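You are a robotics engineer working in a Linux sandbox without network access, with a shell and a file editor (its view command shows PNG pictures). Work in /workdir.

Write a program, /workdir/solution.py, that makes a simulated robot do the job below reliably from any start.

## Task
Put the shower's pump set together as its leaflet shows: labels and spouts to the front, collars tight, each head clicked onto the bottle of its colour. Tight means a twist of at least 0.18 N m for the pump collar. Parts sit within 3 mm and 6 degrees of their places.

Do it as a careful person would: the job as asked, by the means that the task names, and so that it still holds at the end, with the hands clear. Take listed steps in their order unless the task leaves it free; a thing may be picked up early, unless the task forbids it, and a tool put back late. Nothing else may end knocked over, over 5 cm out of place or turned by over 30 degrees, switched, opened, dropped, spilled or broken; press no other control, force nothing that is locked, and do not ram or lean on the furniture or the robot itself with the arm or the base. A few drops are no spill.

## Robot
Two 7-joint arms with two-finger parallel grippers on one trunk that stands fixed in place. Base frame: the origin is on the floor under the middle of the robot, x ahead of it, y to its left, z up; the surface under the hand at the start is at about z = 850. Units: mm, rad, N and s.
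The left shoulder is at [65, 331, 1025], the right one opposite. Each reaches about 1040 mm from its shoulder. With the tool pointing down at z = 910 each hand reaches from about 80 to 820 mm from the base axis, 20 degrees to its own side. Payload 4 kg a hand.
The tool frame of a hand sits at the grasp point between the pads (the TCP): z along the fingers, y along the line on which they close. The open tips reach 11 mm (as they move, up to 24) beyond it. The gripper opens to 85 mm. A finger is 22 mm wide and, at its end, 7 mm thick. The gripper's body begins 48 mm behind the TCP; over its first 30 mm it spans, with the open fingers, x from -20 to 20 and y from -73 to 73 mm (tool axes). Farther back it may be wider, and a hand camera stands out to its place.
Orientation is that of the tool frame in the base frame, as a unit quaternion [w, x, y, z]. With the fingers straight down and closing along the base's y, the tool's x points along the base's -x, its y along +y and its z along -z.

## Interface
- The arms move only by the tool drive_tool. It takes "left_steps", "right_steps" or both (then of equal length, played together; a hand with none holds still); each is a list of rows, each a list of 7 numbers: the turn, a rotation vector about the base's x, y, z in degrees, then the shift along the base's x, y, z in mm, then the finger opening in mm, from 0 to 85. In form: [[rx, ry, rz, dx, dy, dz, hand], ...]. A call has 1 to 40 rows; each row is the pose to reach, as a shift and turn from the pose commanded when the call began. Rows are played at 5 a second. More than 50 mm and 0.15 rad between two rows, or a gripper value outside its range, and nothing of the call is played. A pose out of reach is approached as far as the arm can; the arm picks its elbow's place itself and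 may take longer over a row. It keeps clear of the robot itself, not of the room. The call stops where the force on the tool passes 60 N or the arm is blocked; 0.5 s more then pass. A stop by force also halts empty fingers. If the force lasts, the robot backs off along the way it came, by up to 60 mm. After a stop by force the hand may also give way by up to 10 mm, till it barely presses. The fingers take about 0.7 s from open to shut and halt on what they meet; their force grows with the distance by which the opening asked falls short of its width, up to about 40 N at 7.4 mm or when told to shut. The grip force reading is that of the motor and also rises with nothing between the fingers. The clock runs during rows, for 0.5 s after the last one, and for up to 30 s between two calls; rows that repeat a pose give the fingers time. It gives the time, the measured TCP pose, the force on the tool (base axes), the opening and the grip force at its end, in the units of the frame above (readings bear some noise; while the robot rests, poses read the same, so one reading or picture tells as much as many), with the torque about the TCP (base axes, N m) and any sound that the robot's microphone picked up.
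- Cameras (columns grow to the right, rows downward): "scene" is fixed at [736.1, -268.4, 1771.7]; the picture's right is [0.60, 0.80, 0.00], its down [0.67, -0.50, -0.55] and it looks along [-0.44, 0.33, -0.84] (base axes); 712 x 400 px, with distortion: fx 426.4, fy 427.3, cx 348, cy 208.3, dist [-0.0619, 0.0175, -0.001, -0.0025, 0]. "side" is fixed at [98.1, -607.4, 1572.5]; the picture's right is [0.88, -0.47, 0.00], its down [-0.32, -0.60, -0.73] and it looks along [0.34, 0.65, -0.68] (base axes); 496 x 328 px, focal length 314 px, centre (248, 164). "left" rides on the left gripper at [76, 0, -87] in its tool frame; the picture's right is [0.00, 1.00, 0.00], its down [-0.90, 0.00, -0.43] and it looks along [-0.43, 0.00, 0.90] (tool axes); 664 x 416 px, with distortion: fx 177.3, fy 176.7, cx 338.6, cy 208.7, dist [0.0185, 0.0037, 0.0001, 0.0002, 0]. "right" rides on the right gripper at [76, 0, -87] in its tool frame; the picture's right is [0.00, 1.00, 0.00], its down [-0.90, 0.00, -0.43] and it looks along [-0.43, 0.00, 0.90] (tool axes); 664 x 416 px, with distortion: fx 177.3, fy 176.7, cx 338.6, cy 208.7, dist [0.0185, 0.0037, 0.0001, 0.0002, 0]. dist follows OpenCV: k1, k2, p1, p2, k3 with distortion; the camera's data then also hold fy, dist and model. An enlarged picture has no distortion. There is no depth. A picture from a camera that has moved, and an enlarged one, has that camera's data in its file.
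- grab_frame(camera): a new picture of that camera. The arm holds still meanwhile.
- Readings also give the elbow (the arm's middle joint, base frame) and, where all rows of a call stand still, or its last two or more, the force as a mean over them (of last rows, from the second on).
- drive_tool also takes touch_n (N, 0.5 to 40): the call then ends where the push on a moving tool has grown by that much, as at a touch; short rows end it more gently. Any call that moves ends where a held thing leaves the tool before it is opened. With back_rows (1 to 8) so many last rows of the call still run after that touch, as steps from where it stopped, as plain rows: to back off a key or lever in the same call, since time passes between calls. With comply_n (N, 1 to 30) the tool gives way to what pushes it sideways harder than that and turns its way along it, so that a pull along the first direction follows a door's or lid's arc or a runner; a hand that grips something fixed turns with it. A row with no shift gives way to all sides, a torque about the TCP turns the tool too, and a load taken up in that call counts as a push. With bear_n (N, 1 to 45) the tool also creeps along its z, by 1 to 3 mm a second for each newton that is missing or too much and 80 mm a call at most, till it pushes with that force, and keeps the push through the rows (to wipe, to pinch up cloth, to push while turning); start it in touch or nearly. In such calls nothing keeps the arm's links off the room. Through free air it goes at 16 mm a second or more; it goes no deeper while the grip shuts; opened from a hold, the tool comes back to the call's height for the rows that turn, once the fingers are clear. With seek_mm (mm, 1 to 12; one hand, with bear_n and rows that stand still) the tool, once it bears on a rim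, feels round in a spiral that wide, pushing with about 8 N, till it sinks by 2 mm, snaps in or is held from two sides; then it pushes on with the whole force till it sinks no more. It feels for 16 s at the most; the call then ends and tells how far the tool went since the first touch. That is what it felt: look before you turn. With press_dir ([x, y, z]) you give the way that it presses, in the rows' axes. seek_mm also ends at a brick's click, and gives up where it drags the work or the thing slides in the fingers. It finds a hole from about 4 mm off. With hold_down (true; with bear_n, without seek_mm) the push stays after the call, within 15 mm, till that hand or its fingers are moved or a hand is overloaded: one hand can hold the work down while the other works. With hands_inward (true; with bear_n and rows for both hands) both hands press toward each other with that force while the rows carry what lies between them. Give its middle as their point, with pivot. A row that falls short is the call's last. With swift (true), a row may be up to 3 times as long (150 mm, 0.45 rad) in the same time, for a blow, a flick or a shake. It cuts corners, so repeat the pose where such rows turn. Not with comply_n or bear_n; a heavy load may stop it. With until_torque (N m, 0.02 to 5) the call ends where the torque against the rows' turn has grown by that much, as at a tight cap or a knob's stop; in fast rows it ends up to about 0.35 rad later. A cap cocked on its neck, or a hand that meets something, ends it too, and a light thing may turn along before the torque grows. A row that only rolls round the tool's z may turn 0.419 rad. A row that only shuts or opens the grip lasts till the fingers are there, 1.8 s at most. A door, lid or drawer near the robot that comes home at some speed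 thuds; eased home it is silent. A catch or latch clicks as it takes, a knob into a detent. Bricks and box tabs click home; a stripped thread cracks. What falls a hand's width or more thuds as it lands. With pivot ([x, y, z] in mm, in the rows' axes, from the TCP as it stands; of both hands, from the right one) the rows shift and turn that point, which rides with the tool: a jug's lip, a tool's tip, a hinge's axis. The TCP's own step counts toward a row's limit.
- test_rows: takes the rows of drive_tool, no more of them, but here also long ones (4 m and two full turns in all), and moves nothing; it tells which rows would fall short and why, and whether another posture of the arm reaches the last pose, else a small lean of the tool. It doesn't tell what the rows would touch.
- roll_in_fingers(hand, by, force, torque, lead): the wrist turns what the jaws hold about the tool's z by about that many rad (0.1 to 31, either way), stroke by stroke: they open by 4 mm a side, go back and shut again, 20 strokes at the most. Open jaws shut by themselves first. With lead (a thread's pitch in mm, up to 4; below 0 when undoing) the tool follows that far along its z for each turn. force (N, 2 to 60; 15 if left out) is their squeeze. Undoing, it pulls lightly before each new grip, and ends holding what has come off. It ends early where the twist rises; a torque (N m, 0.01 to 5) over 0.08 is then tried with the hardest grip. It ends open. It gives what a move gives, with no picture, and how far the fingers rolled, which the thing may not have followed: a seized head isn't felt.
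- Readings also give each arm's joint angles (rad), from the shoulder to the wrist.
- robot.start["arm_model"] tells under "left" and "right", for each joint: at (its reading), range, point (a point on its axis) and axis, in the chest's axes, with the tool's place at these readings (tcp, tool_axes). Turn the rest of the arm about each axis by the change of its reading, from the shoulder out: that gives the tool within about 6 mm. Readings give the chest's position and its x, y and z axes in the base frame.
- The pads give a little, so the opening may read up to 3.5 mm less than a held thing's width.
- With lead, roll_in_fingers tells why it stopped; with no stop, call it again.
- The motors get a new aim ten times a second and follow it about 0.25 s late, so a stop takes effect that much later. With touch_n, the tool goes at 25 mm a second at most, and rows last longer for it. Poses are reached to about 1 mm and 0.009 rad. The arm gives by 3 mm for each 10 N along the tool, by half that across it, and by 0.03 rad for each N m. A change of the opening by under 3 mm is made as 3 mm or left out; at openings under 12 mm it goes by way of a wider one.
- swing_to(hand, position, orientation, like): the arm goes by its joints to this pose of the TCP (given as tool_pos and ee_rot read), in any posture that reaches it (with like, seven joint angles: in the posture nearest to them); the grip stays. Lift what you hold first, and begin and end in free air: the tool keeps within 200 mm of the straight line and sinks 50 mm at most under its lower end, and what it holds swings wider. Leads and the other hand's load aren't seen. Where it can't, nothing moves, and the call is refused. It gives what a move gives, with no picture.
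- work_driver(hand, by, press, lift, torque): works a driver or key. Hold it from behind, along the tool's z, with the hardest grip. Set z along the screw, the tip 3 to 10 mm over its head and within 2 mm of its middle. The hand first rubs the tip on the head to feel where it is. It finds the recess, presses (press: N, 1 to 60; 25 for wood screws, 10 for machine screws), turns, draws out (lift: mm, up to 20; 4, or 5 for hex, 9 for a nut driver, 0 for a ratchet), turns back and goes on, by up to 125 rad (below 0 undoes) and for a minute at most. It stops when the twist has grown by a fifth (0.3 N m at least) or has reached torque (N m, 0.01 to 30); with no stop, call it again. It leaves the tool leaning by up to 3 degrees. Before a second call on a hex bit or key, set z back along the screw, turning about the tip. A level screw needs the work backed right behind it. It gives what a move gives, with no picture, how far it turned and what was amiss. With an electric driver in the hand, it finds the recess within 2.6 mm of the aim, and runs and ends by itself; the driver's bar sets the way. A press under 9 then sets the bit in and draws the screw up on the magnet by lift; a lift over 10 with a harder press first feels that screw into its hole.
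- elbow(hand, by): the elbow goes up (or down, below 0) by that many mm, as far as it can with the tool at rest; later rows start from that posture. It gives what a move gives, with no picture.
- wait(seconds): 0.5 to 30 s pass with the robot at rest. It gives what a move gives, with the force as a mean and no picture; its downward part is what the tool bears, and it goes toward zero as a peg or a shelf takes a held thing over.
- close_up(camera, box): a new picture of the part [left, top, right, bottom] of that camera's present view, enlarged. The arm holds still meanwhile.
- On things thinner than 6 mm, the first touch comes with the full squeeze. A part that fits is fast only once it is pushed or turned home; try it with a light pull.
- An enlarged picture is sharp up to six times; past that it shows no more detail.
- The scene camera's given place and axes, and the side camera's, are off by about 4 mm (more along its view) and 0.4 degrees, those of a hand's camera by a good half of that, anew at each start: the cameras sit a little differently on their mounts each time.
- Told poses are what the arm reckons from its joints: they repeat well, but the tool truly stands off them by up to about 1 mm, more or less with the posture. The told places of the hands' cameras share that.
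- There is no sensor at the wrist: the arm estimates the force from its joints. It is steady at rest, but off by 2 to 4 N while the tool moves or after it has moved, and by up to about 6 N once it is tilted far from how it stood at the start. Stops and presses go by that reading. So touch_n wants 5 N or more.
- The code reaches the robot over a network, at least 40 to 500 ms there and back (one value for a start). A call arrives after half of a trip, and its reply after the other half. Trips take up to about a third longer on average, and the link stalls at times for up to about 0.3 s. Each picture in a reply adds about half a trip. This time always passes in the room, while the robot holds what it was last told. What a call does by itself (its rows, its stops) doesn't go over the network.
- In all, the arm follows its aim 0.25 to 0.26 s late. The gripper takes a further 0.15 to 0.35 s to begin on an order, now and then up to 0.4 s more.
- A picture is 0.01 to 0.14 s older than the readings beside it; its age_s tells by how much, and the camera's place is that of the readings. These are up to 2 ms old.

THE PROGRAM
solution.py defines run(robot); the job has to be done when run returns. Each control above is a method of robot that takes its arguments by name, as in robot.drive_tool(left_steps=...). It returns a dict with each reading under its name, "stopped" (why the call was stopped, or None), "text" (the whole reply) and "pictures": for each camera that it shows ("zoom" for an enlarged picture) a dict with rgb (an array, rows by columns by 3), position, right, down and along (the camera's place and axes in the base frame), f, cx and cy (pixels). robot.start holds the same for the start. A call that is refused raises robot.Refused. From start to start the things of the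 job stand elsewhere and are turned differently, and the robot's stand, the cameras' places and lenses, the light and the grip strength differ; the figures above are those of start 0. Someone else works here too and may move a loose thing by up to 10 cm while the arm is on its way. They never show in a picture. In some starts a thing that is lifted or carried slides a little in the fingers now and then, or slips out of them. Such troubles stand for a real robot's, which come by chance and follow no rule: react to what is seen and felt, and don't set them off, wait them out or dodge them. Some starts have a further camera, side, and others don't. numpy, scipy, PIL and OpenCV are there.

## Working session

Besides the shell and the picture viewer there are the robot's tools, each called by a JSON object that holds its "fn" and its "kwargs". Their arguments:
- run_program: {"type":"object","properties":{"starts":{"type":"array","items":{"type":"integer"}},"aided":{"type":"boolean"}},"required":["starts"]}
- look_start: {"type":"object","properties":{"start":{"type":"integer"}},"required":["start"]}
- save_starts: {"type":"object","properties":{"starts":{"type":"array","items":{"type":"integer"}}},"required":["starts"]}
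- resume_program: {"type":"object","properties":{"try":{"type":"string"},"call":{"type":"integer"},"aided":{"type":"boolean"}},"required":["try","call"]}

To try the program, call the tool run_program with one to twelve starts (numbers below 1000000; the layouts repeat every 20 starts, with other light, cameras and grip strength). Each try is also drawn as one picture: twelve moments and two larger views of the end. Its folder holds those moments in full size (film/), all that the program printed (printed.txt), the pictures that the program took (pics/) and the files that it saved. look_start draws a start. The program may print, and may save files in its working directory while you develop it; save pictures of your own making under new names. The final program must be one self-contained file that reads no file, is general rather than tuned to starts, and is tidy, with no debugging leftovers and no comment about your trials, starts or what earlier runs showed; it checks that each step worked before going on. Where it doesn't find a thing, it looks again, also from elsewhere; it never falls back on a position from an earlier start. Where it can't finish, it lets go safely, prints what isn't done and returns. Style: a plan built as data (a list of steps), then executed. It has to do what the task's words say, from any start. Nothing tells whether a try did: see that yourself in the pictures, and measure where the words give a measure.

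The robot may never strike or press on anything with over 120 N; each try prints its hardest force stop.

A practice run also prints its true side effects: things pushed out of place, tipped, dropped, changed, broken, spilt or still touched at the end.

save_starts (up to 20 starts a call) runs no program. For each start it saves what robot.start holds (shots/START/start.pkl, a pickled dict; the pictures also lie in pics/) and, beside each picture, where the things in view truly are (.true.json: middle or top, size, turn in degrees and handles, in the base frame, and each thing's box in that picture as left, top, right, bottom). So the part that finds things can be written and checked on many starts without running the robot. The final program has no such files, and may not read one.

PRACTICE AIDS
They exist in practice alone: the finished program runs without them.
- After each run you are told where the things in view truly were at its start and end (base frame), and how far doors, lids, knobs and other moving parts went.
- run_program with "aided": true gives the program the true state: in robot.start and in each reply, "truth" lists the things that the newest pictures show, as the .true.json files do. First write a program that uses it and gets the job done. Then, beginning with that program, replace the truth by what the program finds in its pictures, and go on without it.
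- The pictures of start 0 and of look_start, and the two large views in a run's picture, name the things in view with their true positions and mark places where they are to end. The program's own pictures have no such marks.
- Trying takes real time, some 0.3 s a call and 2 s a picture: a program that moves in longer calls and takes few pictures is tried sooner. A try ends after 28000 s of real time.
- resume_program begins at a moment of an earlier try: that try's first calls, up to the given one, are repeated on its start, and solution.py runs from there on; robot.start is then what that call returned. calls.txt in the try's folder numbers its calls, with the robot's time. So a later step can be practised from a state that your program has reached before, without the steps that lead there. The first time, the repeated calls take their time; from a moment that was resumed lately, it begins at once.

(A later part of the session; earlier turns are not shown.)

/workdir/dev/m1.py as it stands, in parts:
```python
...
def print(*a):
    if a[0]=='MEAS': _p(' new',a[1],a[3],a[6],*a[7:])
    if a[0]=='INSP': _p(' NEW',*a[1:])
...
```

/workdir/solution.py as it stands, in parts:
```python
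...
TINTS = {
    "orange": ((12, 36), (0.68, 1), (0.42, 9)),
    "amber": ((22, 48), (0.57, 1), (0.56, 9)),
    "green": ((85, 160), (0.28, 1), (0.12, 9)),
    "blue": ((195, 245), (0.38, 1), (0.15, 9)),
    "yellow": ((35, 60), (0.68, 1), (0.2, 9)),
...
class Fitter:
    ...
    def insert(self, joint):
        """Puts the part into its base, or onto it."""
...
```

View /workdir/v/a.png

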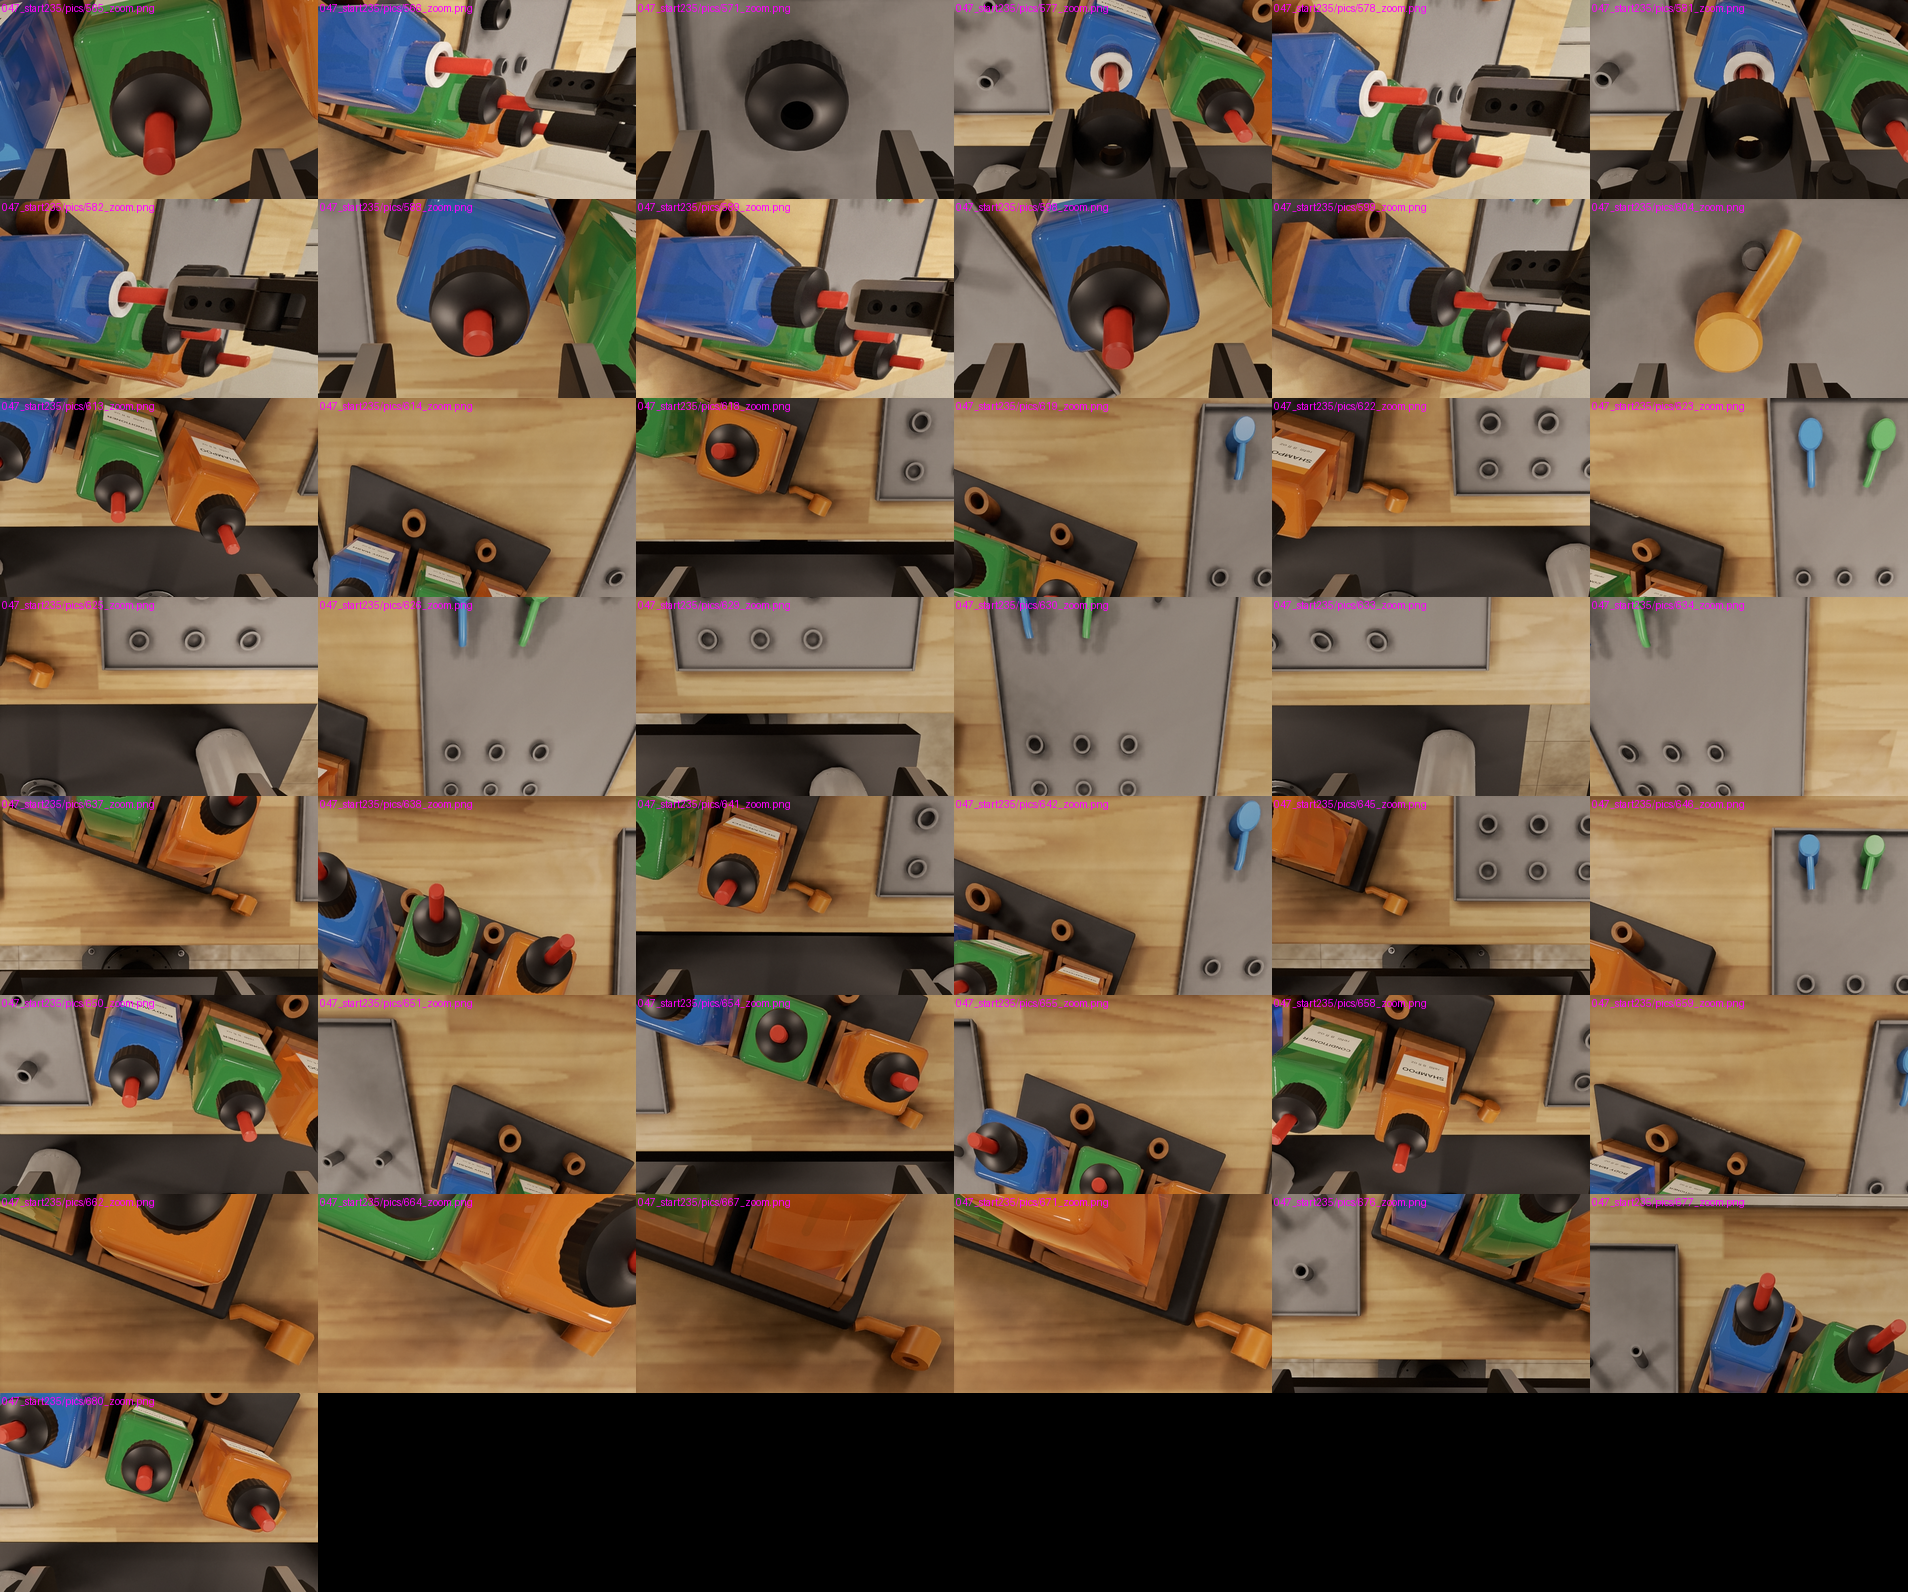

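```bash
cd /workdir; cat src/30_vision.py
```

```text
# ---------------------------------------------------------------------------
# Pictures, and how shapes are fitted to them.
# ---------------------------------------------------------------------------

EDGE_DIRECTIONS = 8
TRAY_GREY = 120.0

# Ranges of hue, saturation and value, once the trays' grey is balanced to TRAY_GREY.
TINTS = {
    "orange": ((12, 36), (0.68, 1), (0.42, 9)),
    "amber": ((22, 48), (0.57, 1), (0.56, 9)),
    "green": ((85, 160), (0.28, 1), (0.12, 9)),
    "blue": ((195, 245), (0.38, 1), (0.15, 9)),
    "yellow": ((35, 60), (0.68, 1), (0.2, 9)),
    "red": ((-20, 14), (0.48, 1), (0.15, 9)),
    "purple": ((255, 310), (0.35, 1), (0.1, 9)),
    "white": ((-40, 320), (0, 0.22), (0.56, 9)),
    "paper": ((-40, 320), (0, 0.3), (0.3, 9)),
    "grey": ((-40, 320), (0, 0.28), (0.15, 9)),
    "black": ((-40, 320), (0, 0.5), (0, 0.29)),
}


def picture_pose(picture):
    pose = shift(*picture["position"])
    axes = np.array([picture["right"], picture["down"], picture["along"]]).T
    pose[:3, :3] = Rotation.from_matrix(axes).as_matrix()
    return pose


def sample(image, pixels):
    column, row = np.moveaxis(np.rint(pixels).astype(int), -1, 0)
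    return image[np.clip(row, 0, image.shape[0] - 1), np.clip(column, 0, image.shape[1] - 1)]


class Camera:
    """A hand camera: its mount as told and as measured, and its white balance.

    The skew is how far, as it watches the other hand work, it sees things off where that hand sees them.
    """

    def __init__(self, told):
        self.told = self.mount = told
        self.gains = np.ones(3, np.float32)
        self.skew = np.zeros(3)


class View:
    """A close-up, with the pose and the opening that the hand had then."""

    def __init__(self, picture, camera, tool, opening):
        self.rgb, self.focus = np.asarray(picture["rgb"], np.uint8), float(picture["f"])
        self.centre = np.array([picture["cx"], picture["cy"]]) - 0.5
        self.camera, self.tool = camera, tool
        self.hand = gripper_shape(round(float(np.clip(opening, 0, 85.5)), 1))

    @property
    def pose(self):
        return self.tool @ self.camera.mount

    @property
    def eye(self):
        return self.pose[:3, 3]

    def pixels(self, seen):
        return seen[..., :2] / np.maximum(seen[..., 2:], 1.0) * self.focus + self.centre

    def project(self, points):
        return self.pixels(carry(inv(self.pose), points))

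    def scale(self, point):
        """Pixels per mm at the point."""
        return self.focus / np.maximum(carry(inv(self.pose), point)[..., 2], 1.0)

    def frames(self, pixels):
        return np.all((pixels > 3) & (pixels < np.array(self.rgb.shape[1::-1]) - 4), -1)

    def silhouette(self, shape, pose):
        mask = np.zeros(self.rgb.shape[:2], np.uint8)
        seen = inv(self.pose) @ pose
        for corners in shape.corners:
            points = carry(seen, corners)
            if points[:, 2].min() > 5:
                cv2.fillConvexPoly(mask, cv2.convexHull(np.int32(8 * self.pixels(points))), 1, shift=3)
        return mask

    def tint(self, name):
        """For each pixel, how much it looks like that colour, or like coiled wire."""
        colours = cv2.GaussianBlur(self.rgb * self.camera.gains, (0, 0), 0.6)
        if name == "wire":
            grey = np.log(colours.mean(2) + 40)
            ridges = cv2.morphologyEx(grey, cv2.MORPH_TOPHAT, cv2.getStructuringElement(cv2.MORPH_ELLIPSE, (5, 5)))
            return np.clip(4 * cv2.GaussianBlur(np.clip((ridges - 0.05) / 0.06, 0, 1), (0, 0), 2.0), 0, 1)
        hsv = cv2.cvtColor(colours / 255, cv2.COLOR_RGB2HSV)
        hsv[..., 0] = (hsv[..., 0] + 40) % 360 - 40
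        low, high = np.array(TINTS[name], float).T
        return cv2.inRange(hsv, low, high) / np.float32(255)

    @functools.lru_cache(maxsize=6)
    def slopes(self):
        image = cv2.GaussianBlur(np.sqrt(self.rgb.astype(np.float32) + 8) * 20, (0, 0), 1.0)
        return cv2.Sobel(image, -1, 1, 0) / 8, cv2.Sobel(image, -1, 0, 1) / 8

    @functools.lru_cache(maxsize=6)
    def edge_gaps(self):
        """For each pixel and direction, the distance to the nearest edge that runs that way."""
        gx, gy = self.slopes()
        xx, yy, xy = (gx * gx).sum(2), (gy * gy).sum(2), (gx * gy).sum(2)
        angle, strength = 0.5 * np.arctan2(2 * xy, xx - yy), 50 * np.sqrt(xx + yy)
        dx, dy = (np.int16(strength * part(angle)) for part in (np.cos, np.sin))
        edges = cv2.Canny(dx, dy, 110, 220, L2gradient=True) > 0
        ways = np.arange(EDGE_DIRECTIONS, dtype=np.float32) * np.float32(np.pi / EDGE_DIRECTIONS)
        blanks = [np.uint8(~(edges & (abs(np.cos(angle - way)) > 0.93))) for way in ways]
        return np.dstack([np.float16(cv2.distanceTransform(blank, cv2.DIST_L2, 3).clip(0, 99)) for blank in blanks])


class Outline:
    """Those edges of a shape that one view shows, and their matches in the picture."""

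    def __init__(self, view, shape, pose, others=()):
        points, tangents, shown = shape.contour(pose, view.eye)
        shown &= view.frames(view.project(points))
        hand = [] if shape is view.hand else [(view.hand, view.tool)]
        for body, place in [*hand, *others]:
            shown[shown] = ~body.hides(place, points[shown], view.eye, 0.3)
        shown[shown] = ~shape.hides(pose, points[shown], view.eye)
        self.view, self.count, self.votes = view, int(shown.sum()), shape.votes[shown]
        self.points, self.tangents = carry(inv(pose), points[shown]), tangents[shown] @ pose[:3, :3]
        self.doubt = np.hypot(1.0, shape.tolerance * view.scale(points[shown]))

    def trace(self, seen):
        """Pixels and normals of the edges, for a pose of the shape in the camera's frame."""
        pixels = self.view.pixels(carry(seen, self.points))
        way = unit(self.view.pixels(carry(seen, self.points + 0.1 * self.tangents)) - pixels)
        return pixels, way[:, ::-1] * (-1, 1)

    def agreement(self, pose, shifts, slack):
        """For each shift of the pose, how many samples lie within the slack (mm) of an edge."""
        normals = self.trace(inv(self.view.pose) @ pose)[1]
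        way = np.rint(np.arctan2(normals[:, 1], normals[:, 0]) / np.pi * EDGE_DIRECTIONS).astype(int)
        points, gaps, sums = carry(pose, self.points), self.view.edge_gaps(), []
        reach, corner = np.maximum(1.5, slack * self.view.scale(points)), np.array(gaps.shape[1::-1]) - 1
        for batch in np.array_split(shifts, 1 + len(shifts) * self.count // 50000):
            column, row = np.rint(self.view.project(points + batch[:, None])).clip(0, corner).astype(int).T
            sums.append(np.exp(-0.5 * (gaps[row.T, column.T, way % EDGE_DIRECTIONS] / reach) ** 2) @ self.votes)
        return np.concatenate(sums)

    def match(self, seen, reach):
        """Looks for an edge on either side of each sample, up to that many pixels away."""
        pixels, self.normals = self.trace(seen)
        steps = np.arange(-reach - 1, reach + 1.1, 0.5)
        probes = np.float32(pixels[:, None] + self.normals[:, None] * steps[:, None])
        gx, gy = (cv2.remap(slope, probes, None, cv2.INTER_LINEAR) for slope in self.view.slopes())
        nx, ny = self.normals[:, None, :1], self.normals[:, None, 1:]
        across, along = norm(gx * nx + gy * ny, axis=2), norm(gy * nx - gx * ny, axis=2)
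        here = across[:, 2:-2]
        peaks = (here > across[:, 1:-3]) & (here >= across[:, 3:-1]) & (here > np.maximum(1.5, 2 * along[:, 2:-2]))
        merit = peaks * np.sqrt(here) * np.exp(-2 * (steps[2:-2] / reach) ** 2)
        each, best = np.arange(self.count), merit.argmax(1) + 2
        before, at, after = (across[each, best + k] for k in (-2, 0, 2))
        offsets = steps[best] + np.clip(0.5 * (before - after) / (before - 2 * at + after - 1e-9), -0.5, 0.5)
        self.matches = pixels + self.normals * offsets[:, None]
        self.matched = (merit.max(1) > 0) & (self.votes == 1)

    def misses(self, seen):
        pixels = self.view.pixels(carry(seen, self.points))
        return (np.sum((pixels - self.matches) * self.normals, 1) / self.doubt)[self.matched]


def fit(outlines, seen_at, spread, reaches=(8, 5, 3, 3)):
    """The changes that lay the outlines onto their pictures' edges.

    seen_at gives, for a vector of changes, each shape's pose in its camera's frame;
    spread tells how large each change is expected to be.
    """
    spread = np.asarray(spread, float)
    axes = np.diag(spread)[spread > 0]
    shown = [index for index, outline in enumerate(outlines) if outline.count]
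    amounts = np.zeros(len(axes))

    def misses(amounts):
        poses = seen_at(amounts @ axes)
        return np.concatenate([[], *(outlines[index].misses(poses[index]) for index in shown)])

    for reach in reaches:
        poses = seen_at(amounts @ axes)
        for index in shown:
            outlines[index].match(poses[index], reach)
        now, step = misses(amounts), np.zeros(len(axes))
        slopes = np.array([(misses(amounts + 1e-4 * way) - now) / 1e-4 for way in np.eye(len(axes))])
        for _ in range(8):
            weights = 0.5 / (1 + ((now + step @ slopes) / (reach / 4)) ** 2) ** 2
            weighted = slopes * weights
            step = -np.linalg.solve(weighted @ slopes.T + np.eye(len(axes)), weighted @ now + amounts)
        amounts = amounts + step
    return amounts @ axes


def nudged(pose, change, pivot=(0, 0, 0)):
    """The pose shifted and turned in its parent's axes, about a point of its own."""
    centre = carry(pose, pivot)
    return shift(*(centre + change[:3])) @ turn(*change[3:6]) @ shift(*-centre) @ pose


def upended(shape, pose):
    return pose @ nudged(np.eye(4), (0, 0, 0, 0, 180, 0), shape.middle)


def support(outlines, pose):
    """The share of the outlines that lies on edges of the pictures."""
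    hits = sum(outline.agreement(pose, np.zeros((1, 3)), 0.4)[0] for outline in outlines if outline.count)
    return hits / max(12, sum(outline.votes.clip(0).sum() for outline in outlines))


def tint_peaks(views, marks, rests, low, high, step, count, tints=None):
    """The poses over a rectangle at which the marks fall best on their tints in all views.

    A mark is a tint, a weight and points; a rest is a pose over the base frame's origin.
    """
    pad = int(max(norm(points, axis=1).max() for _, _, points in marks) / step) + 2
    columns, rows = (int((b - a) / step) + 1 for a, b in zip(low, high))
    cells = grid(np.arange(-pad, columns + pad), np.arange(-pad, rows + pad), [0]) * step + (*low, 0)
    tints = tints or {tint: [view.tint(tint) for view in views] for tint, _, _ in marks}

    @functools.lru_cache(maxsize=None)
    def layer(tint, height):
        total, seen = 0.0, 0.3
        for view, mask in zip(views, tints[tint]):
            pixels = view.project(cells + UP * height)
            shown = view.frames(pixels)
            total, seen = total + shown * sample(mask, pixels), seen + shown
        return np.float32(total / seen).reshape(columns + 2 * pad, rows + 2 * pad)

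    scores = np.zeros((len(rests), columns, rows), np.float32)
    for score, rest in zip(scores, rests):
        for tint, weight, points in marks:
            for i, j, k in np.rint(carry(rest, points) / step).astype(int) + (pad, pad, 0):
                score += weight / len(points) * layer(tint, k * step)[i : i + columns, j : j + rows]
    best, peaks, clear = scores.max(0), [], int(10 / step) + 1
    for _ in range(count):
        i, j = np.unravel_index(best.argmax(), best.shape)
        peaks.append((best[i, j], shift(low[0] + i * step, low[1] + j * step) @ rests[scores[:, i, j].argmax()]))
        best[max(0, i - clear) : i + clear + 1, max(0, j - clear) : j + clear + 1] = -9
    return peaks


def coverage(views, evidence, shape, pose):
    """The evidence within a shape's silhouettes, and their area, both as solid angles."""
    sums = np.array([0.0, 1e-9])
    for view, weights in zip(views, evidence):
        mask = view.silhouette(shape, pose)
        if area := cv2.countNonZero(mask) / view.focus**2:
            sums += cv2.mean(weights, mask)[0] * area, area
    return sums


def fill_silhouettes(views, evidence, shape, pose):
    """Shifts and turns a shape until its silhouettes take in the most evidence."""

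    def lack(change):
        return -coverage(views, evidence, shape, nudged(pose, change, shape.middle))[0]

    change, steps = np.zeros(6), np.repeat([max(5, shape.reach / 4), 15], 3)
    for size in (1.0, -0.7, 0.3):
        simplex = change + size * np.vstack([np.zeros(6), np.diag(steps)])
        change = minimize(lack, change, method="Nelder-Mead", options={"initial_simplex": simplex, "maxfev": 150}).x
    return nudged(pose, change, shape.middle)


def balance(camera, views, points):
    """Sets the camera's white balance by the trays, which are most of what is grey at these points."""
    pixels = [view.project(points) for view in views]
    colours = np.vstack([sample(view.rgb, p[view.frames(p)]) for view, p in zip(views, pixels)]) + 1.0
    saturation = 1 - colours.min(1) / colours.max(1)
    grey = saturation < np.mean(np.percentile(saturation, (15, 70)))
    camera.gains = np.float32(TRAY_GREY / np.median(colours[grey], 0))


def outlines_of(views, shape, pose, others=()):
    return [outline for view in views if (outline := Outline(view, shape, pose, others)).count]


def best_trial(outlines, poses, shifts, slack):
    """Of all the poses with all the shifts, the one whose outlines lie best on edges."""
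    votes = np.zeros((len(poses), len(shifts))) - 1e-3 * norm(shifts, axis=1)
    for outline in outlines:
        votes += [outline.agreement(pose, shifts, slack) for pose in poses]
    pose, offset = np.unravel_index(votes.argmax(), votes.shape)
    return shift(*shifts[offset]) @ poses[pose]


def align(views, shape, pose, slide, spread, others=(), reaches=(6, 4, 3)):
    """Slides a shape onto the edges in the views, by up to slide mm, and fits it there.

    Gives the pose and its support; spread is as for fit, in the base frame's axes.
    """
    outlines = outlines_of(views, shape, pose, others)
    if not outlines:
        return pose, 0.0
    step = max(0.5, slide / 6)
    trials = [nudged(pose, (0, 0, 0, 0, 0, yaw), shape.middle) for yaw in around(2 * spread[5], 1.0)]
    pose = best_trial(outlines, trials, grid(around(slide, step), around(slide, step), [0]), step)
    eyes = np.array([inv(outline.view.pose) for outline in outlines])
    change = fit(outlines, lambda change: eyes @ nudged(pose, change, shape.middle), spread, reaches)
    pose = nudged(pose, change, shape.middle)
    return pose, support(outlines, pose)


def calibrate(camera, finger_views, views, shape, pose):
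    """Measures the camera's mount by the fingers and by a level shape seen from several sides."""
    camera.mount = camera.told
    fingers = [Outline(view, view.hand, view.tool) for view in finger_views]
    shifts = grid(span(-8.4, 8.4, 0.7), span(-8.4, 8.4, 0.7), span(-14, 14, 1.0))
    votes = sum(f.agreement(f.view.tool, shifts @ f.view.tool[:3, :3].T, 0.4) for f in fingers)
    camera.mount = mount = shift(*-shifts[votes.argmax()]) @ camera.told
    for slide in (12, 4):
        pose, _ = align(views, shape, pose, slide, (3, 3, 3, 0, 0, 2), reaches=(10, 7, 5))
    outlines = [Outline(view, shape, pose) for view in views]

    def seen_at(change):
        eye, place = inv(nudged(mount, change[:6])), nudged(pose, change[6:])
        return [eye] * len(fingers) + [eye @ inv(view.tool) @ place for view in views]

    change = fit(fingers + outlines, seen_at, (2, 2, 2, 0.3, 0.3, 0.3, 2, 2, 2, 0, 0, 1), (6, 5, 4, 3, 3))
    camera.mount, pose = nudged(mount, change[:6]), nudged(pose, change[6:])
    return pose, support(outlines, pose), np.mean([support([f], f.view.tool) for f in fingers])
```

```bash
cd /workdir; cat src/40_arm.py; cat runs/047_start235/pics/618_zoom.json; cat dev/rec.py; cat build.sh
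```

```text
# ---------------------------------------------------------------------------
# The arms.
# ---------------------------------------------------------------------------

FINGERS_DOWN = turn(x=180)


def tool_pose(position, azimuth, tilt=(0, 0, 0)):
    """Fingers down with the camera toward the azimuth, then tilted by a turn vector."""
    return shift(*position) @ turn(*tilt) @ turn(z=azimuth) @ FINGERS_DOWN


def azimuth_and_tilt(pose):
    tilt = turn_onto(-UP, pose[:3, 2])
    return heading((tilt.T @ pose)[:3, 0]), turn_vector(tilt)


class Arm:
    """One arm with its camera. It keeps the commanded pose, to which all rows refer."""

    def __init__(self, robot, side, readings):
        self.robot, self.side, self.readings = robot, side, readings
        self.sign = 1 if side == "left" else -1
        model = readings["arm_model"][side]
        joints = np.array([*model["point"][1::2], model["tcp"]])
        self.shoulder = joints[0] + readings["chest position"]
        self.links = norm(np.diff(joints, axis=0), axis=1)
        self.aim = self.pose
        self.grip = min(85.0, self.opening)
        self.heard = ""
        self.camera = Camera(inv(self.pose) @ picture_pose(readings["pictures"][side]))

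    def read(self, name):
        return np.array(self.readings[f"{self.side}_{name}"], float)

    @property
    def pose(self):
        pose = shift(*self.read("tool_pos"))
        pose[:3, :3] = Rotation.from_quat(np.roll(self.read("ee_rot"), -1)).as_matrix()
        return pose

    @property
    def opening(self):
        return float(self.read("opening"))

    def call(self, control, **arguments):
        try:
            reply = getattr(self.robot, control)(**arguments)
        except self.robot.Refused as refusal:
            raise Trouble(f"{control} was refused: {refusal}") from refusal
        self.readings.update(reply)
        self.heard += str(reply.get("heard") or "")
        return reply

    def wrist(self, pose):
        """From the shoulder to the wrist at that pose."""
        return carry(pose, -self.links[2] * UP) - self.shoulder

    def forearm(self, pose):
        """The forearm's direction in the tool frame at that pose, with the elbow up."""
        (upper, fore, _), wrist = self.links, self.wrist(pose)
        way, along = unit(wrist), min(upper, (upper**2 - fore**2 + wrist @ wrist) / (2 * norm(wrist)))
        elbow = way * along + unit(UP - way * way[2]) * np.sqrt(upper**2 - along**2)
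        return unit(wrist - elbow) @ pose[:3, :3]

    def wrist_turn(self, pose):
        """About how far the last joint is from the middle of its range at that pose."""
        return heading(self.forearm(pose))

    def reaches(self, pose):
        """Whether the arm gets to the pose clear of the trunk, and with its joints well within range."""
        if pose[0, 3] < 140 or not 265 < norm(self.wrist(pose)) < sum(self.links[:2]) - 15:
            return False
        return angle_between(self.forearm(pose), UP) < 112 and abs(self.wrist_turn(pose)) < 135

    def eased(self, pose, foot=(0, 0, 0)):
        """The pose, leaned about a point of the tool frame as far as it takes to be in reach."""
        axis = unit(np.cross(pose[:3, 3] - self.shoulder, UP))
        leaned = (nudged(pose, (0, 0, 0, *(lean * axis)), foot) for lean in around(45, 3))
        return next(filter(self.reaches, leaned), pose)

    def play(self, poses, **options):
        rows = [[*turn_vector(pose @ inv(self.aim)), *(pose - self.aim)[:3, 3], self.grip] for pose in poses]
        reply = self.call("drive_tool", **{f"{self.side}_steps": np.array(rows).tolist()}, **options)
        self.aim = self.pose if reply["stopped"] else poses[-1]
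        return reply

    def way_to(self, goal, step):
        """Poses along a straight line, turning the way round that the last joint allows."""
        (start, tilt), (end, end_tilt) = azimuth_and_tilt(self.aim), azimuth_and_tilt(goal)

        def way(by):
            first, last = np.r_[self.aim[:3, 3], start, tilt], np.r_[goal[:3, 3], start + by, end_tilt]
            count = int(max(norm((last - first)[:3]) / step, (abs(by) + norm(end_tilt - tilt)) / 8)) + 1
            return [tool_pose(p[:3], p[3], p[4:]) for p in np.linspace(first, last, count + 1)[1:]]

        now, by = -self.sign * np.degrees(self.read("joint angles")[6]), wrap(end - start)
        then = np.unwrap([now, *map(self.wrist_turn, way(by))], period=360)[-1]
        return way(by + wrap(then) - then)

    def move(self, goal, step=35.0, grip=None):
        """Goes to the goal through free air."""
        if grip is not None:
            self.grip = float(grip)
        for _ in range(2):
            poses = self.way_to(goal, step) + [goal]
            for chunk in np.array_split(poses, (len(poses) + 20) // 21):
                if stopped := self.play(chunk)["stopped"]:
                    raise Trouble(f"the {self.side} arm was stopped: {stopped}")
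            error = np.r_[(self.pose - goal)[:3, 3], turn_vector(self.pose @ inv(goal))]
            if norm(error[:3]) < 2.5 and norm(error[3:]) < 2:
                self.aim = nudged(goal, 0.3 * error)
                return
            self.aim = self.pose
        raise Trouble(f"the {self.side} arm fell short of its goal")

    def feel(self, goal, force, step=1.5):
        """Goes slowly toward the goal until it meets that force; gives how far it stays short."""
        way, length = (goal - self.pose)[:3, 3], norm((goal - self.aim)[:3, 3])
        reply = self.play(self.way_to(goal, max(step, length / 37)) + [goal], touch_n=force)
        if "left the tool" in str(reply["stopped"]):
            raise Trouble(f"the {self.side} hand has lost what it held")
        return (goal - self.pose)[:3, 3] @ unit(way)

    def approach(self, goal):
        """Goes on to a goal near things; a first touch may be a false one, a second is not."""
        if all(self.feel(goal, 8, step) > 2 for step in (5, 2)):
            raise Trouble(f"the {self.side} hand was held up on its way")

    def bear_down(self):
        """From a touch, presses down a little harder than any push fit needs, and eases off again."""
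        self.play([self.aim] * 20, bear_n=45)
        self.play([shift(z=height) @ self.aim for height in (-2, -4, -4, -4, *range(0, 51, 5))])
        self.aim = self.pose

    def step(self, way, step=10.0):
        self.move(shift(*way) @ self.aim, step)

    def home_in(self, goal, point):
        """Comes down onto the goal in small steps until a point of the tool frame is in line.

        Gives the shift by which the aim has to lie off the goal for that.
        """
        if norm((goal - self.aim)[:2, 3]) > 2 or norm(turn_vector(goal @ inv(self.aim))) > 2:
            self.move(shift(z=3) @ goal, 5)
        bias = np.zeros(3)
        for count, height in enumerate((1.5, 0, 1.5, 0, 1.5, 0)):
            self.play([shift(*(bias + UP * height)) @ goal])
            error = (carry(self.pose, point) - carry(goal, point)) * (1, 1, 0)
            if count and norm(error) < 0.3 + 0.03 * count:
                break
            bias -= 0.5 * error
        print("homed", count, error, bias)  # DEV
        return shift(*bias)

    def over(self, pose, height, foot):
        return self.eased(shift(z=max(0.0, height - carry(pose, foot)[2])) @ pose, foot)

    def climb(self, height, foot=(0, 0, 0)):
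        """Goes up until the foot, a point of the tool frame, is at that height or above it."""
        if carry(self.aim, foot)[2] < height - 5:
            self.move(self.over(self.aim, height, foot), 25.0)

    def travel(self, goal, height, grip=None, foot=(0, 0, 0)):
        """Goes up to the height, across, and down to the goal."""
        wound = abs(self.read("joint angles")[0] - self.easy_joints(self.aim)[0]) > 0.9
        height += 60 * wound
        over = self.over(goal, height, foot)
        self.climb(height, foot)
        if wound:
            self.swing(over)
        self.move(over, grip=grip)
        if not np.allclose(over, goal):
            self.move(goal, 25.0)

    def easy_joints(self, pose):
        """Roughly the joint angles for that pose with the elbow straight up."""
        joints = self.read("joint angles") * (0, 0, 0, 1, 0, 1, 0)
        joints[[0, 6]] = -self.sign * np.radians([heading(self.wrist(pose)), self.wrist_turn(pose)])
        return joints

    def swing(self, goal):
        """Goes there by the joints if it may, which unwinds a shoulder that has turned against the upper arm."""
        try:
            reply = self.call(
                "swing_to",
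                hand=self.side,
                position=goal[:3, 3].tolist(),
                orientation=np.roll(Rotation.from_matrix(goal[:3, :3]).as_quat(), 1).tolist(),
                like=self.easy_joints(goal).tolist(),
            )
        except Trouble:
            return
        self.aim = self.pose
        if "left the tool" in str(reply["stopped"]):
            raise Trouble(f"the {self.side} hand has lost what it held")

    def set_grip(self, opening):
        self.grip = float(opening)
        self.play([self.aim] * 3)

    def look(self, point, width):
        """A close-up of the point that is at least that wide there, as far as the lens allows."""
        lens = self.robot.start["pictures"][self.side]
        size = np.array(lens["rgb"].shape[1::-1], float)
        seen = carry(inv(self.pose @ self.camera.mount), point)
        depth = max(seen[2], 20.0)
        half = size / 2 / np.clip(size[0] * depth / (lens["f"] * width), 1.3, 6.0)
        middle = np.clip(seen[:2] / depth * lens["f"] + (lens["cx"], lens["cy"]), half, size - half)
        box = [int(round(edge)) for edge in (*(middle - half), *(middle + half))]
        picture = self.call("close_up", camera=self.side, box=box)["pictures"]["zoom"]
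        tool = picture_pose(picture) @ inv(self.camera.told)
        tool[:3, 3] = self.read("tool_pos")
        return View(picture, self.camera, tool, self.opening)


{"position": [335.2, -38.9, 1161.9], "right": [0.003, -1.0, -0.0029], "down": [-0.96, -0.0037, 0.2799], "along": [-0.2799, 0.002, -0.96], "f": 570.2, "cx": 333.9, "cy": 265.7, "age_s": 0.023}

# ---- development wrapper: records every call ----
import pickle as _pickle, sys as _sys, traceback as _tb, time as _time, json as _json, builtins as _b
np.set_printoptions(precision=2, suppress=True, linewidth=200)
_T0 = _time.time(); _R = [None]; _OUT = [None]
def now(): return f'[real {_time.time() - _T0:.0f} cpu {_time.process_time():.0f}]'
def print(*a, **k):
    _b.print(*a, **k, file=_OUT[0])
    if a and isinstance(a[0], str) and len(a) == 1 and _OUT[0] and 'end' not in k and '_QUIET' not in globals(): _b.print(f'#{len(_R[0].log) - 1}', a[0][:170])
def fmt(p): return f"{p[:3,3]} lean {turn_vector(turn_onto(UP,p[:3,2]))[:2]} yaw {heading(p[:,0]):.1f}"
def dbg2(name, items):
    ims = {}
    for k, (o, seen) in enumerate(items):
        v = o.view; first = id(v) not in ims; im = ims.setdefault(id(v), v.rgb.copy())
        uv = v.pixels(carry(seen, o.points)); uv = np.rint(uv[v.frames(uv)]).astype(int); im[uv[:, 1], uv[:, 0]] = (0, 255, 255) if first else (255, 0, 255)
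    cv2.imwrite(f'd{len(_R[0].log) - 1:04d}_{name.replace(" ", "_")}.jpg', np.hstack(list(ims.values()))[..., ::-1], [cv2.IMWRITE_JPEG_QUALITY, 93, cv2.IMWRITE_JPEG_SAMPLING_FACTOR, 0x111111])
def dbg(name, items): dbg2(name, [(Outline(*it), inv(it[0].pose) @ it[2]) for it in items])
class _P(_pickle.Pickler):
    def persistent_id(s, o):
        if isinstance(o, _Rec): return 'robot'
        if isinstance(o, dict) and 'left_tool_pos' in o: return 'readings'
        if isinstance(o, (Shape, type)) or callable(o) and hasattr(o, '__globals__'):
            for k, v in globals().items():
                if v is o: return k
class _U(_pickle.Unpickler):
    def persistent_load(s, k): return s.extra[k] if k in s.extra else globals()[k]
def checkpoint(robot, *state, name='cp'):
    with open(f'{name}{len(robot.log) - 1:04d}.pkl', 'wb') as f: _P(f).dump(state)
def devretry(fitter, plan, what, attempts):
    try: retry(what, attempts)
    except Trouble as t:
        print(str(t)); fitter.hands.put_back(); bad = {plan[0].joint}
        if '_QUIET' in globals():
            plan[1:] = [s for s in plan[1:] if s.joint not in bad and s.joint.base not in bad or s.joint.part.endswith('head') and s.joint not in bad]; return
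        for s in plan[1:]:
            if s.joint in bad or s.joint.base in bad or (plan[0].joint.base and str(s.joint).split()[-2:] == str(plan[0].joint).split()[-2:]): bad.add(s.joint); plan.remove(s)
def restore(robot, *state):
    if not robot.src: return None
    u = _U(open(f'/workdir/runs/{robot.src}/cp{robot.n:04d}.pkl', 'rb')); R = dict(robot.start); R.update(robot.wait(seconds=0.5)); u.extra = {'robot': robot, 'readings': R}
    st = u.load()
    for a in st[0].arms.values(): a.camera.__dict__.setdefault('skew', np.zeros(3))
    if not hasattr(st[1], 'stiff'):
        st[1].stiff = set(); new = []
        for s in st[2]:
            new.append(s)
            if s.action == 'click': new.append(Step('straighten', s.joint))
            elif s.joint.part.split()[-1] in ('bottle', 'barrel', 'piston', 'brush', 'funnel'): new.append(Step('settle', s.joint))
        st[2][:] = new
    return st
class _Rec:
    def __init__(s, robot):
        s._r = robot; s.start = robot.start; s.Refused = robot.Refused; s.src = None
        if robot.start['t'] > 0.5:
            s.src, s.n = _json.load(open('/workdir/dev/resume.json')); s.start = s._fill(_pickle.load(open(f'/workdir/runs/{s.src}/log.pkl', 'rb'))[0][2])
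        s.log = [('start', {}, s._strip(s.start))]
    def _fill(s, r):
        q = dict(r); q['pictures'] = {a: dict(b, rgb=cv2.imdecode(b['png'], 1)) for a, b in r.get('pictures', {}).items()}; return q
    def _strip(s, r):
        q = dict(r); q['pictures'] = {a: {'png': cv2.imencode('.png', np.asarray(b['rgb'], np.uint8))[1], **{x: y for x, y in b.items() if x != 'rgb'}} for a, b in r.get('pictures', {}).items()}; return q
    def __getattr__(s, n):
        def f(**k):
            try: r = getattr(s._r, n)(**k)
            except s.Refused as e:
                s.log.append((n, k, {'refused': str(e)})); print('   #', len(s.log) - 1, n, 'REFUSED', e); raise
            s.log.append((n, k, s._strip(r)))
            if n in ('close_up', 'grab_frame'): print('   #', len(s.log) - 1, 'pic', k['camera'], now())
            elif n == 'test_rows': print('   #', len(s.log) - 1, n, r['text'][:300])
            else:
                h = k.get('hand') or ('left' if 'left_steps' in k else 'right')
                x = ' | '.join(l for l in r['text'].split('\n') if not l.startswith(('left_', 'right_', 'chest', 't:', 'left joints', 'right joints')))
                print('   #', len(s.log) - 1, n[:5], h[0], {a: b for a, b in k.items() if 'steps' not in a and a not in ('hand', 'like', 'position', 'orientation')} or '', 't', r.get('t'), r[h + '_tool_pos'], 'F', r[h + '_wrist_force'], 'Tz', r[h + '_ft_torque'][2], 'op', r[h + '_opening'], r[h + '_finger_force'], 'j7', r[h + '_joint angles'][6], x.replace('the force on the tool changed by as much as was asked; the commanded pose now lies on the row\'s line, as far along as the tool got', 'touch'))
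            return r
        return f
_run = run
def run(robot):
    _R[0] = r = _Rec(robot); _OUT[0] = open('out.txt', 'w', buffering=1)
    try: _run(r)
    except Exception: _tb.print_exc(file=_OUT[0]); _b.print(_tb.format_exc()[-600:])
    finally: print('END', now()); _pickle.dump(r.log, open('log.pkl', 'wb')); _OUT[0].close()
#!/bin/bash
cd /workdir; cat src/*.py $1 dev/rec.py > solution.py && python -c "import solution"
```

```bash
cd /workdir; rm -f v/*.png; cat > dev/am.py <<'E'
import sys, json, numpy as np, cv2
sys.path.insert(0,'/workdir')
import solution as S
P='/workdir/runs/047_start235/pics/'
g=cv2.imread(P+'630_zoom.png')[...,::-1]; grey=np.median(g[100:250,200:450].reshape(-1,3),0); gains=np.float32(120/grey); print(grey,gains)
rows=[]
for n in (618,622,625,637,645,658,662,667):
    rgb=cv2.imread(P+f'{n}_zoom.png')[...,::-1]
    col=cv2.GaussianBlur(rgb*gains,(0,0),0.6); hsv=cv2.cvtColor(col/255,cv2.COLOR_RGB2HSV)
    hsv[...,0]=(hsv[...,0]+40)%360-40
    lo,hi=np.array(S.TINTS['amber'],float).T
    m=cv2.inRange(hsv,lo,hi)
    sat=cv2.applyColorMap(np.uint8(np.clip((hsv[...,1]-0.3)/0.7,0,1)*255),cv2.COLORMAP_JET)
    hue=cv2.applyColorMap(np.uint8(np.clip((hsv[...,0]-15)/35,0,1)*255),cv2.COLORMAP_JET)
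    rows.append(cv2.resize(np.hstack([rgb[...,::-1],cv2.cvtColor(m,cv2.COLOR_GRAY2BGR),sat,hue]),None,fx=0.6,fy=0.6,interpolation=cv2.INTER_AREA))
cv2.imwrite('/workdir/v/a.png',np.vstack(rows))
E
python dev/am.py
```

```text
[139. 127. 117.] [0.8633093 0.9448819 1.0256411]
```

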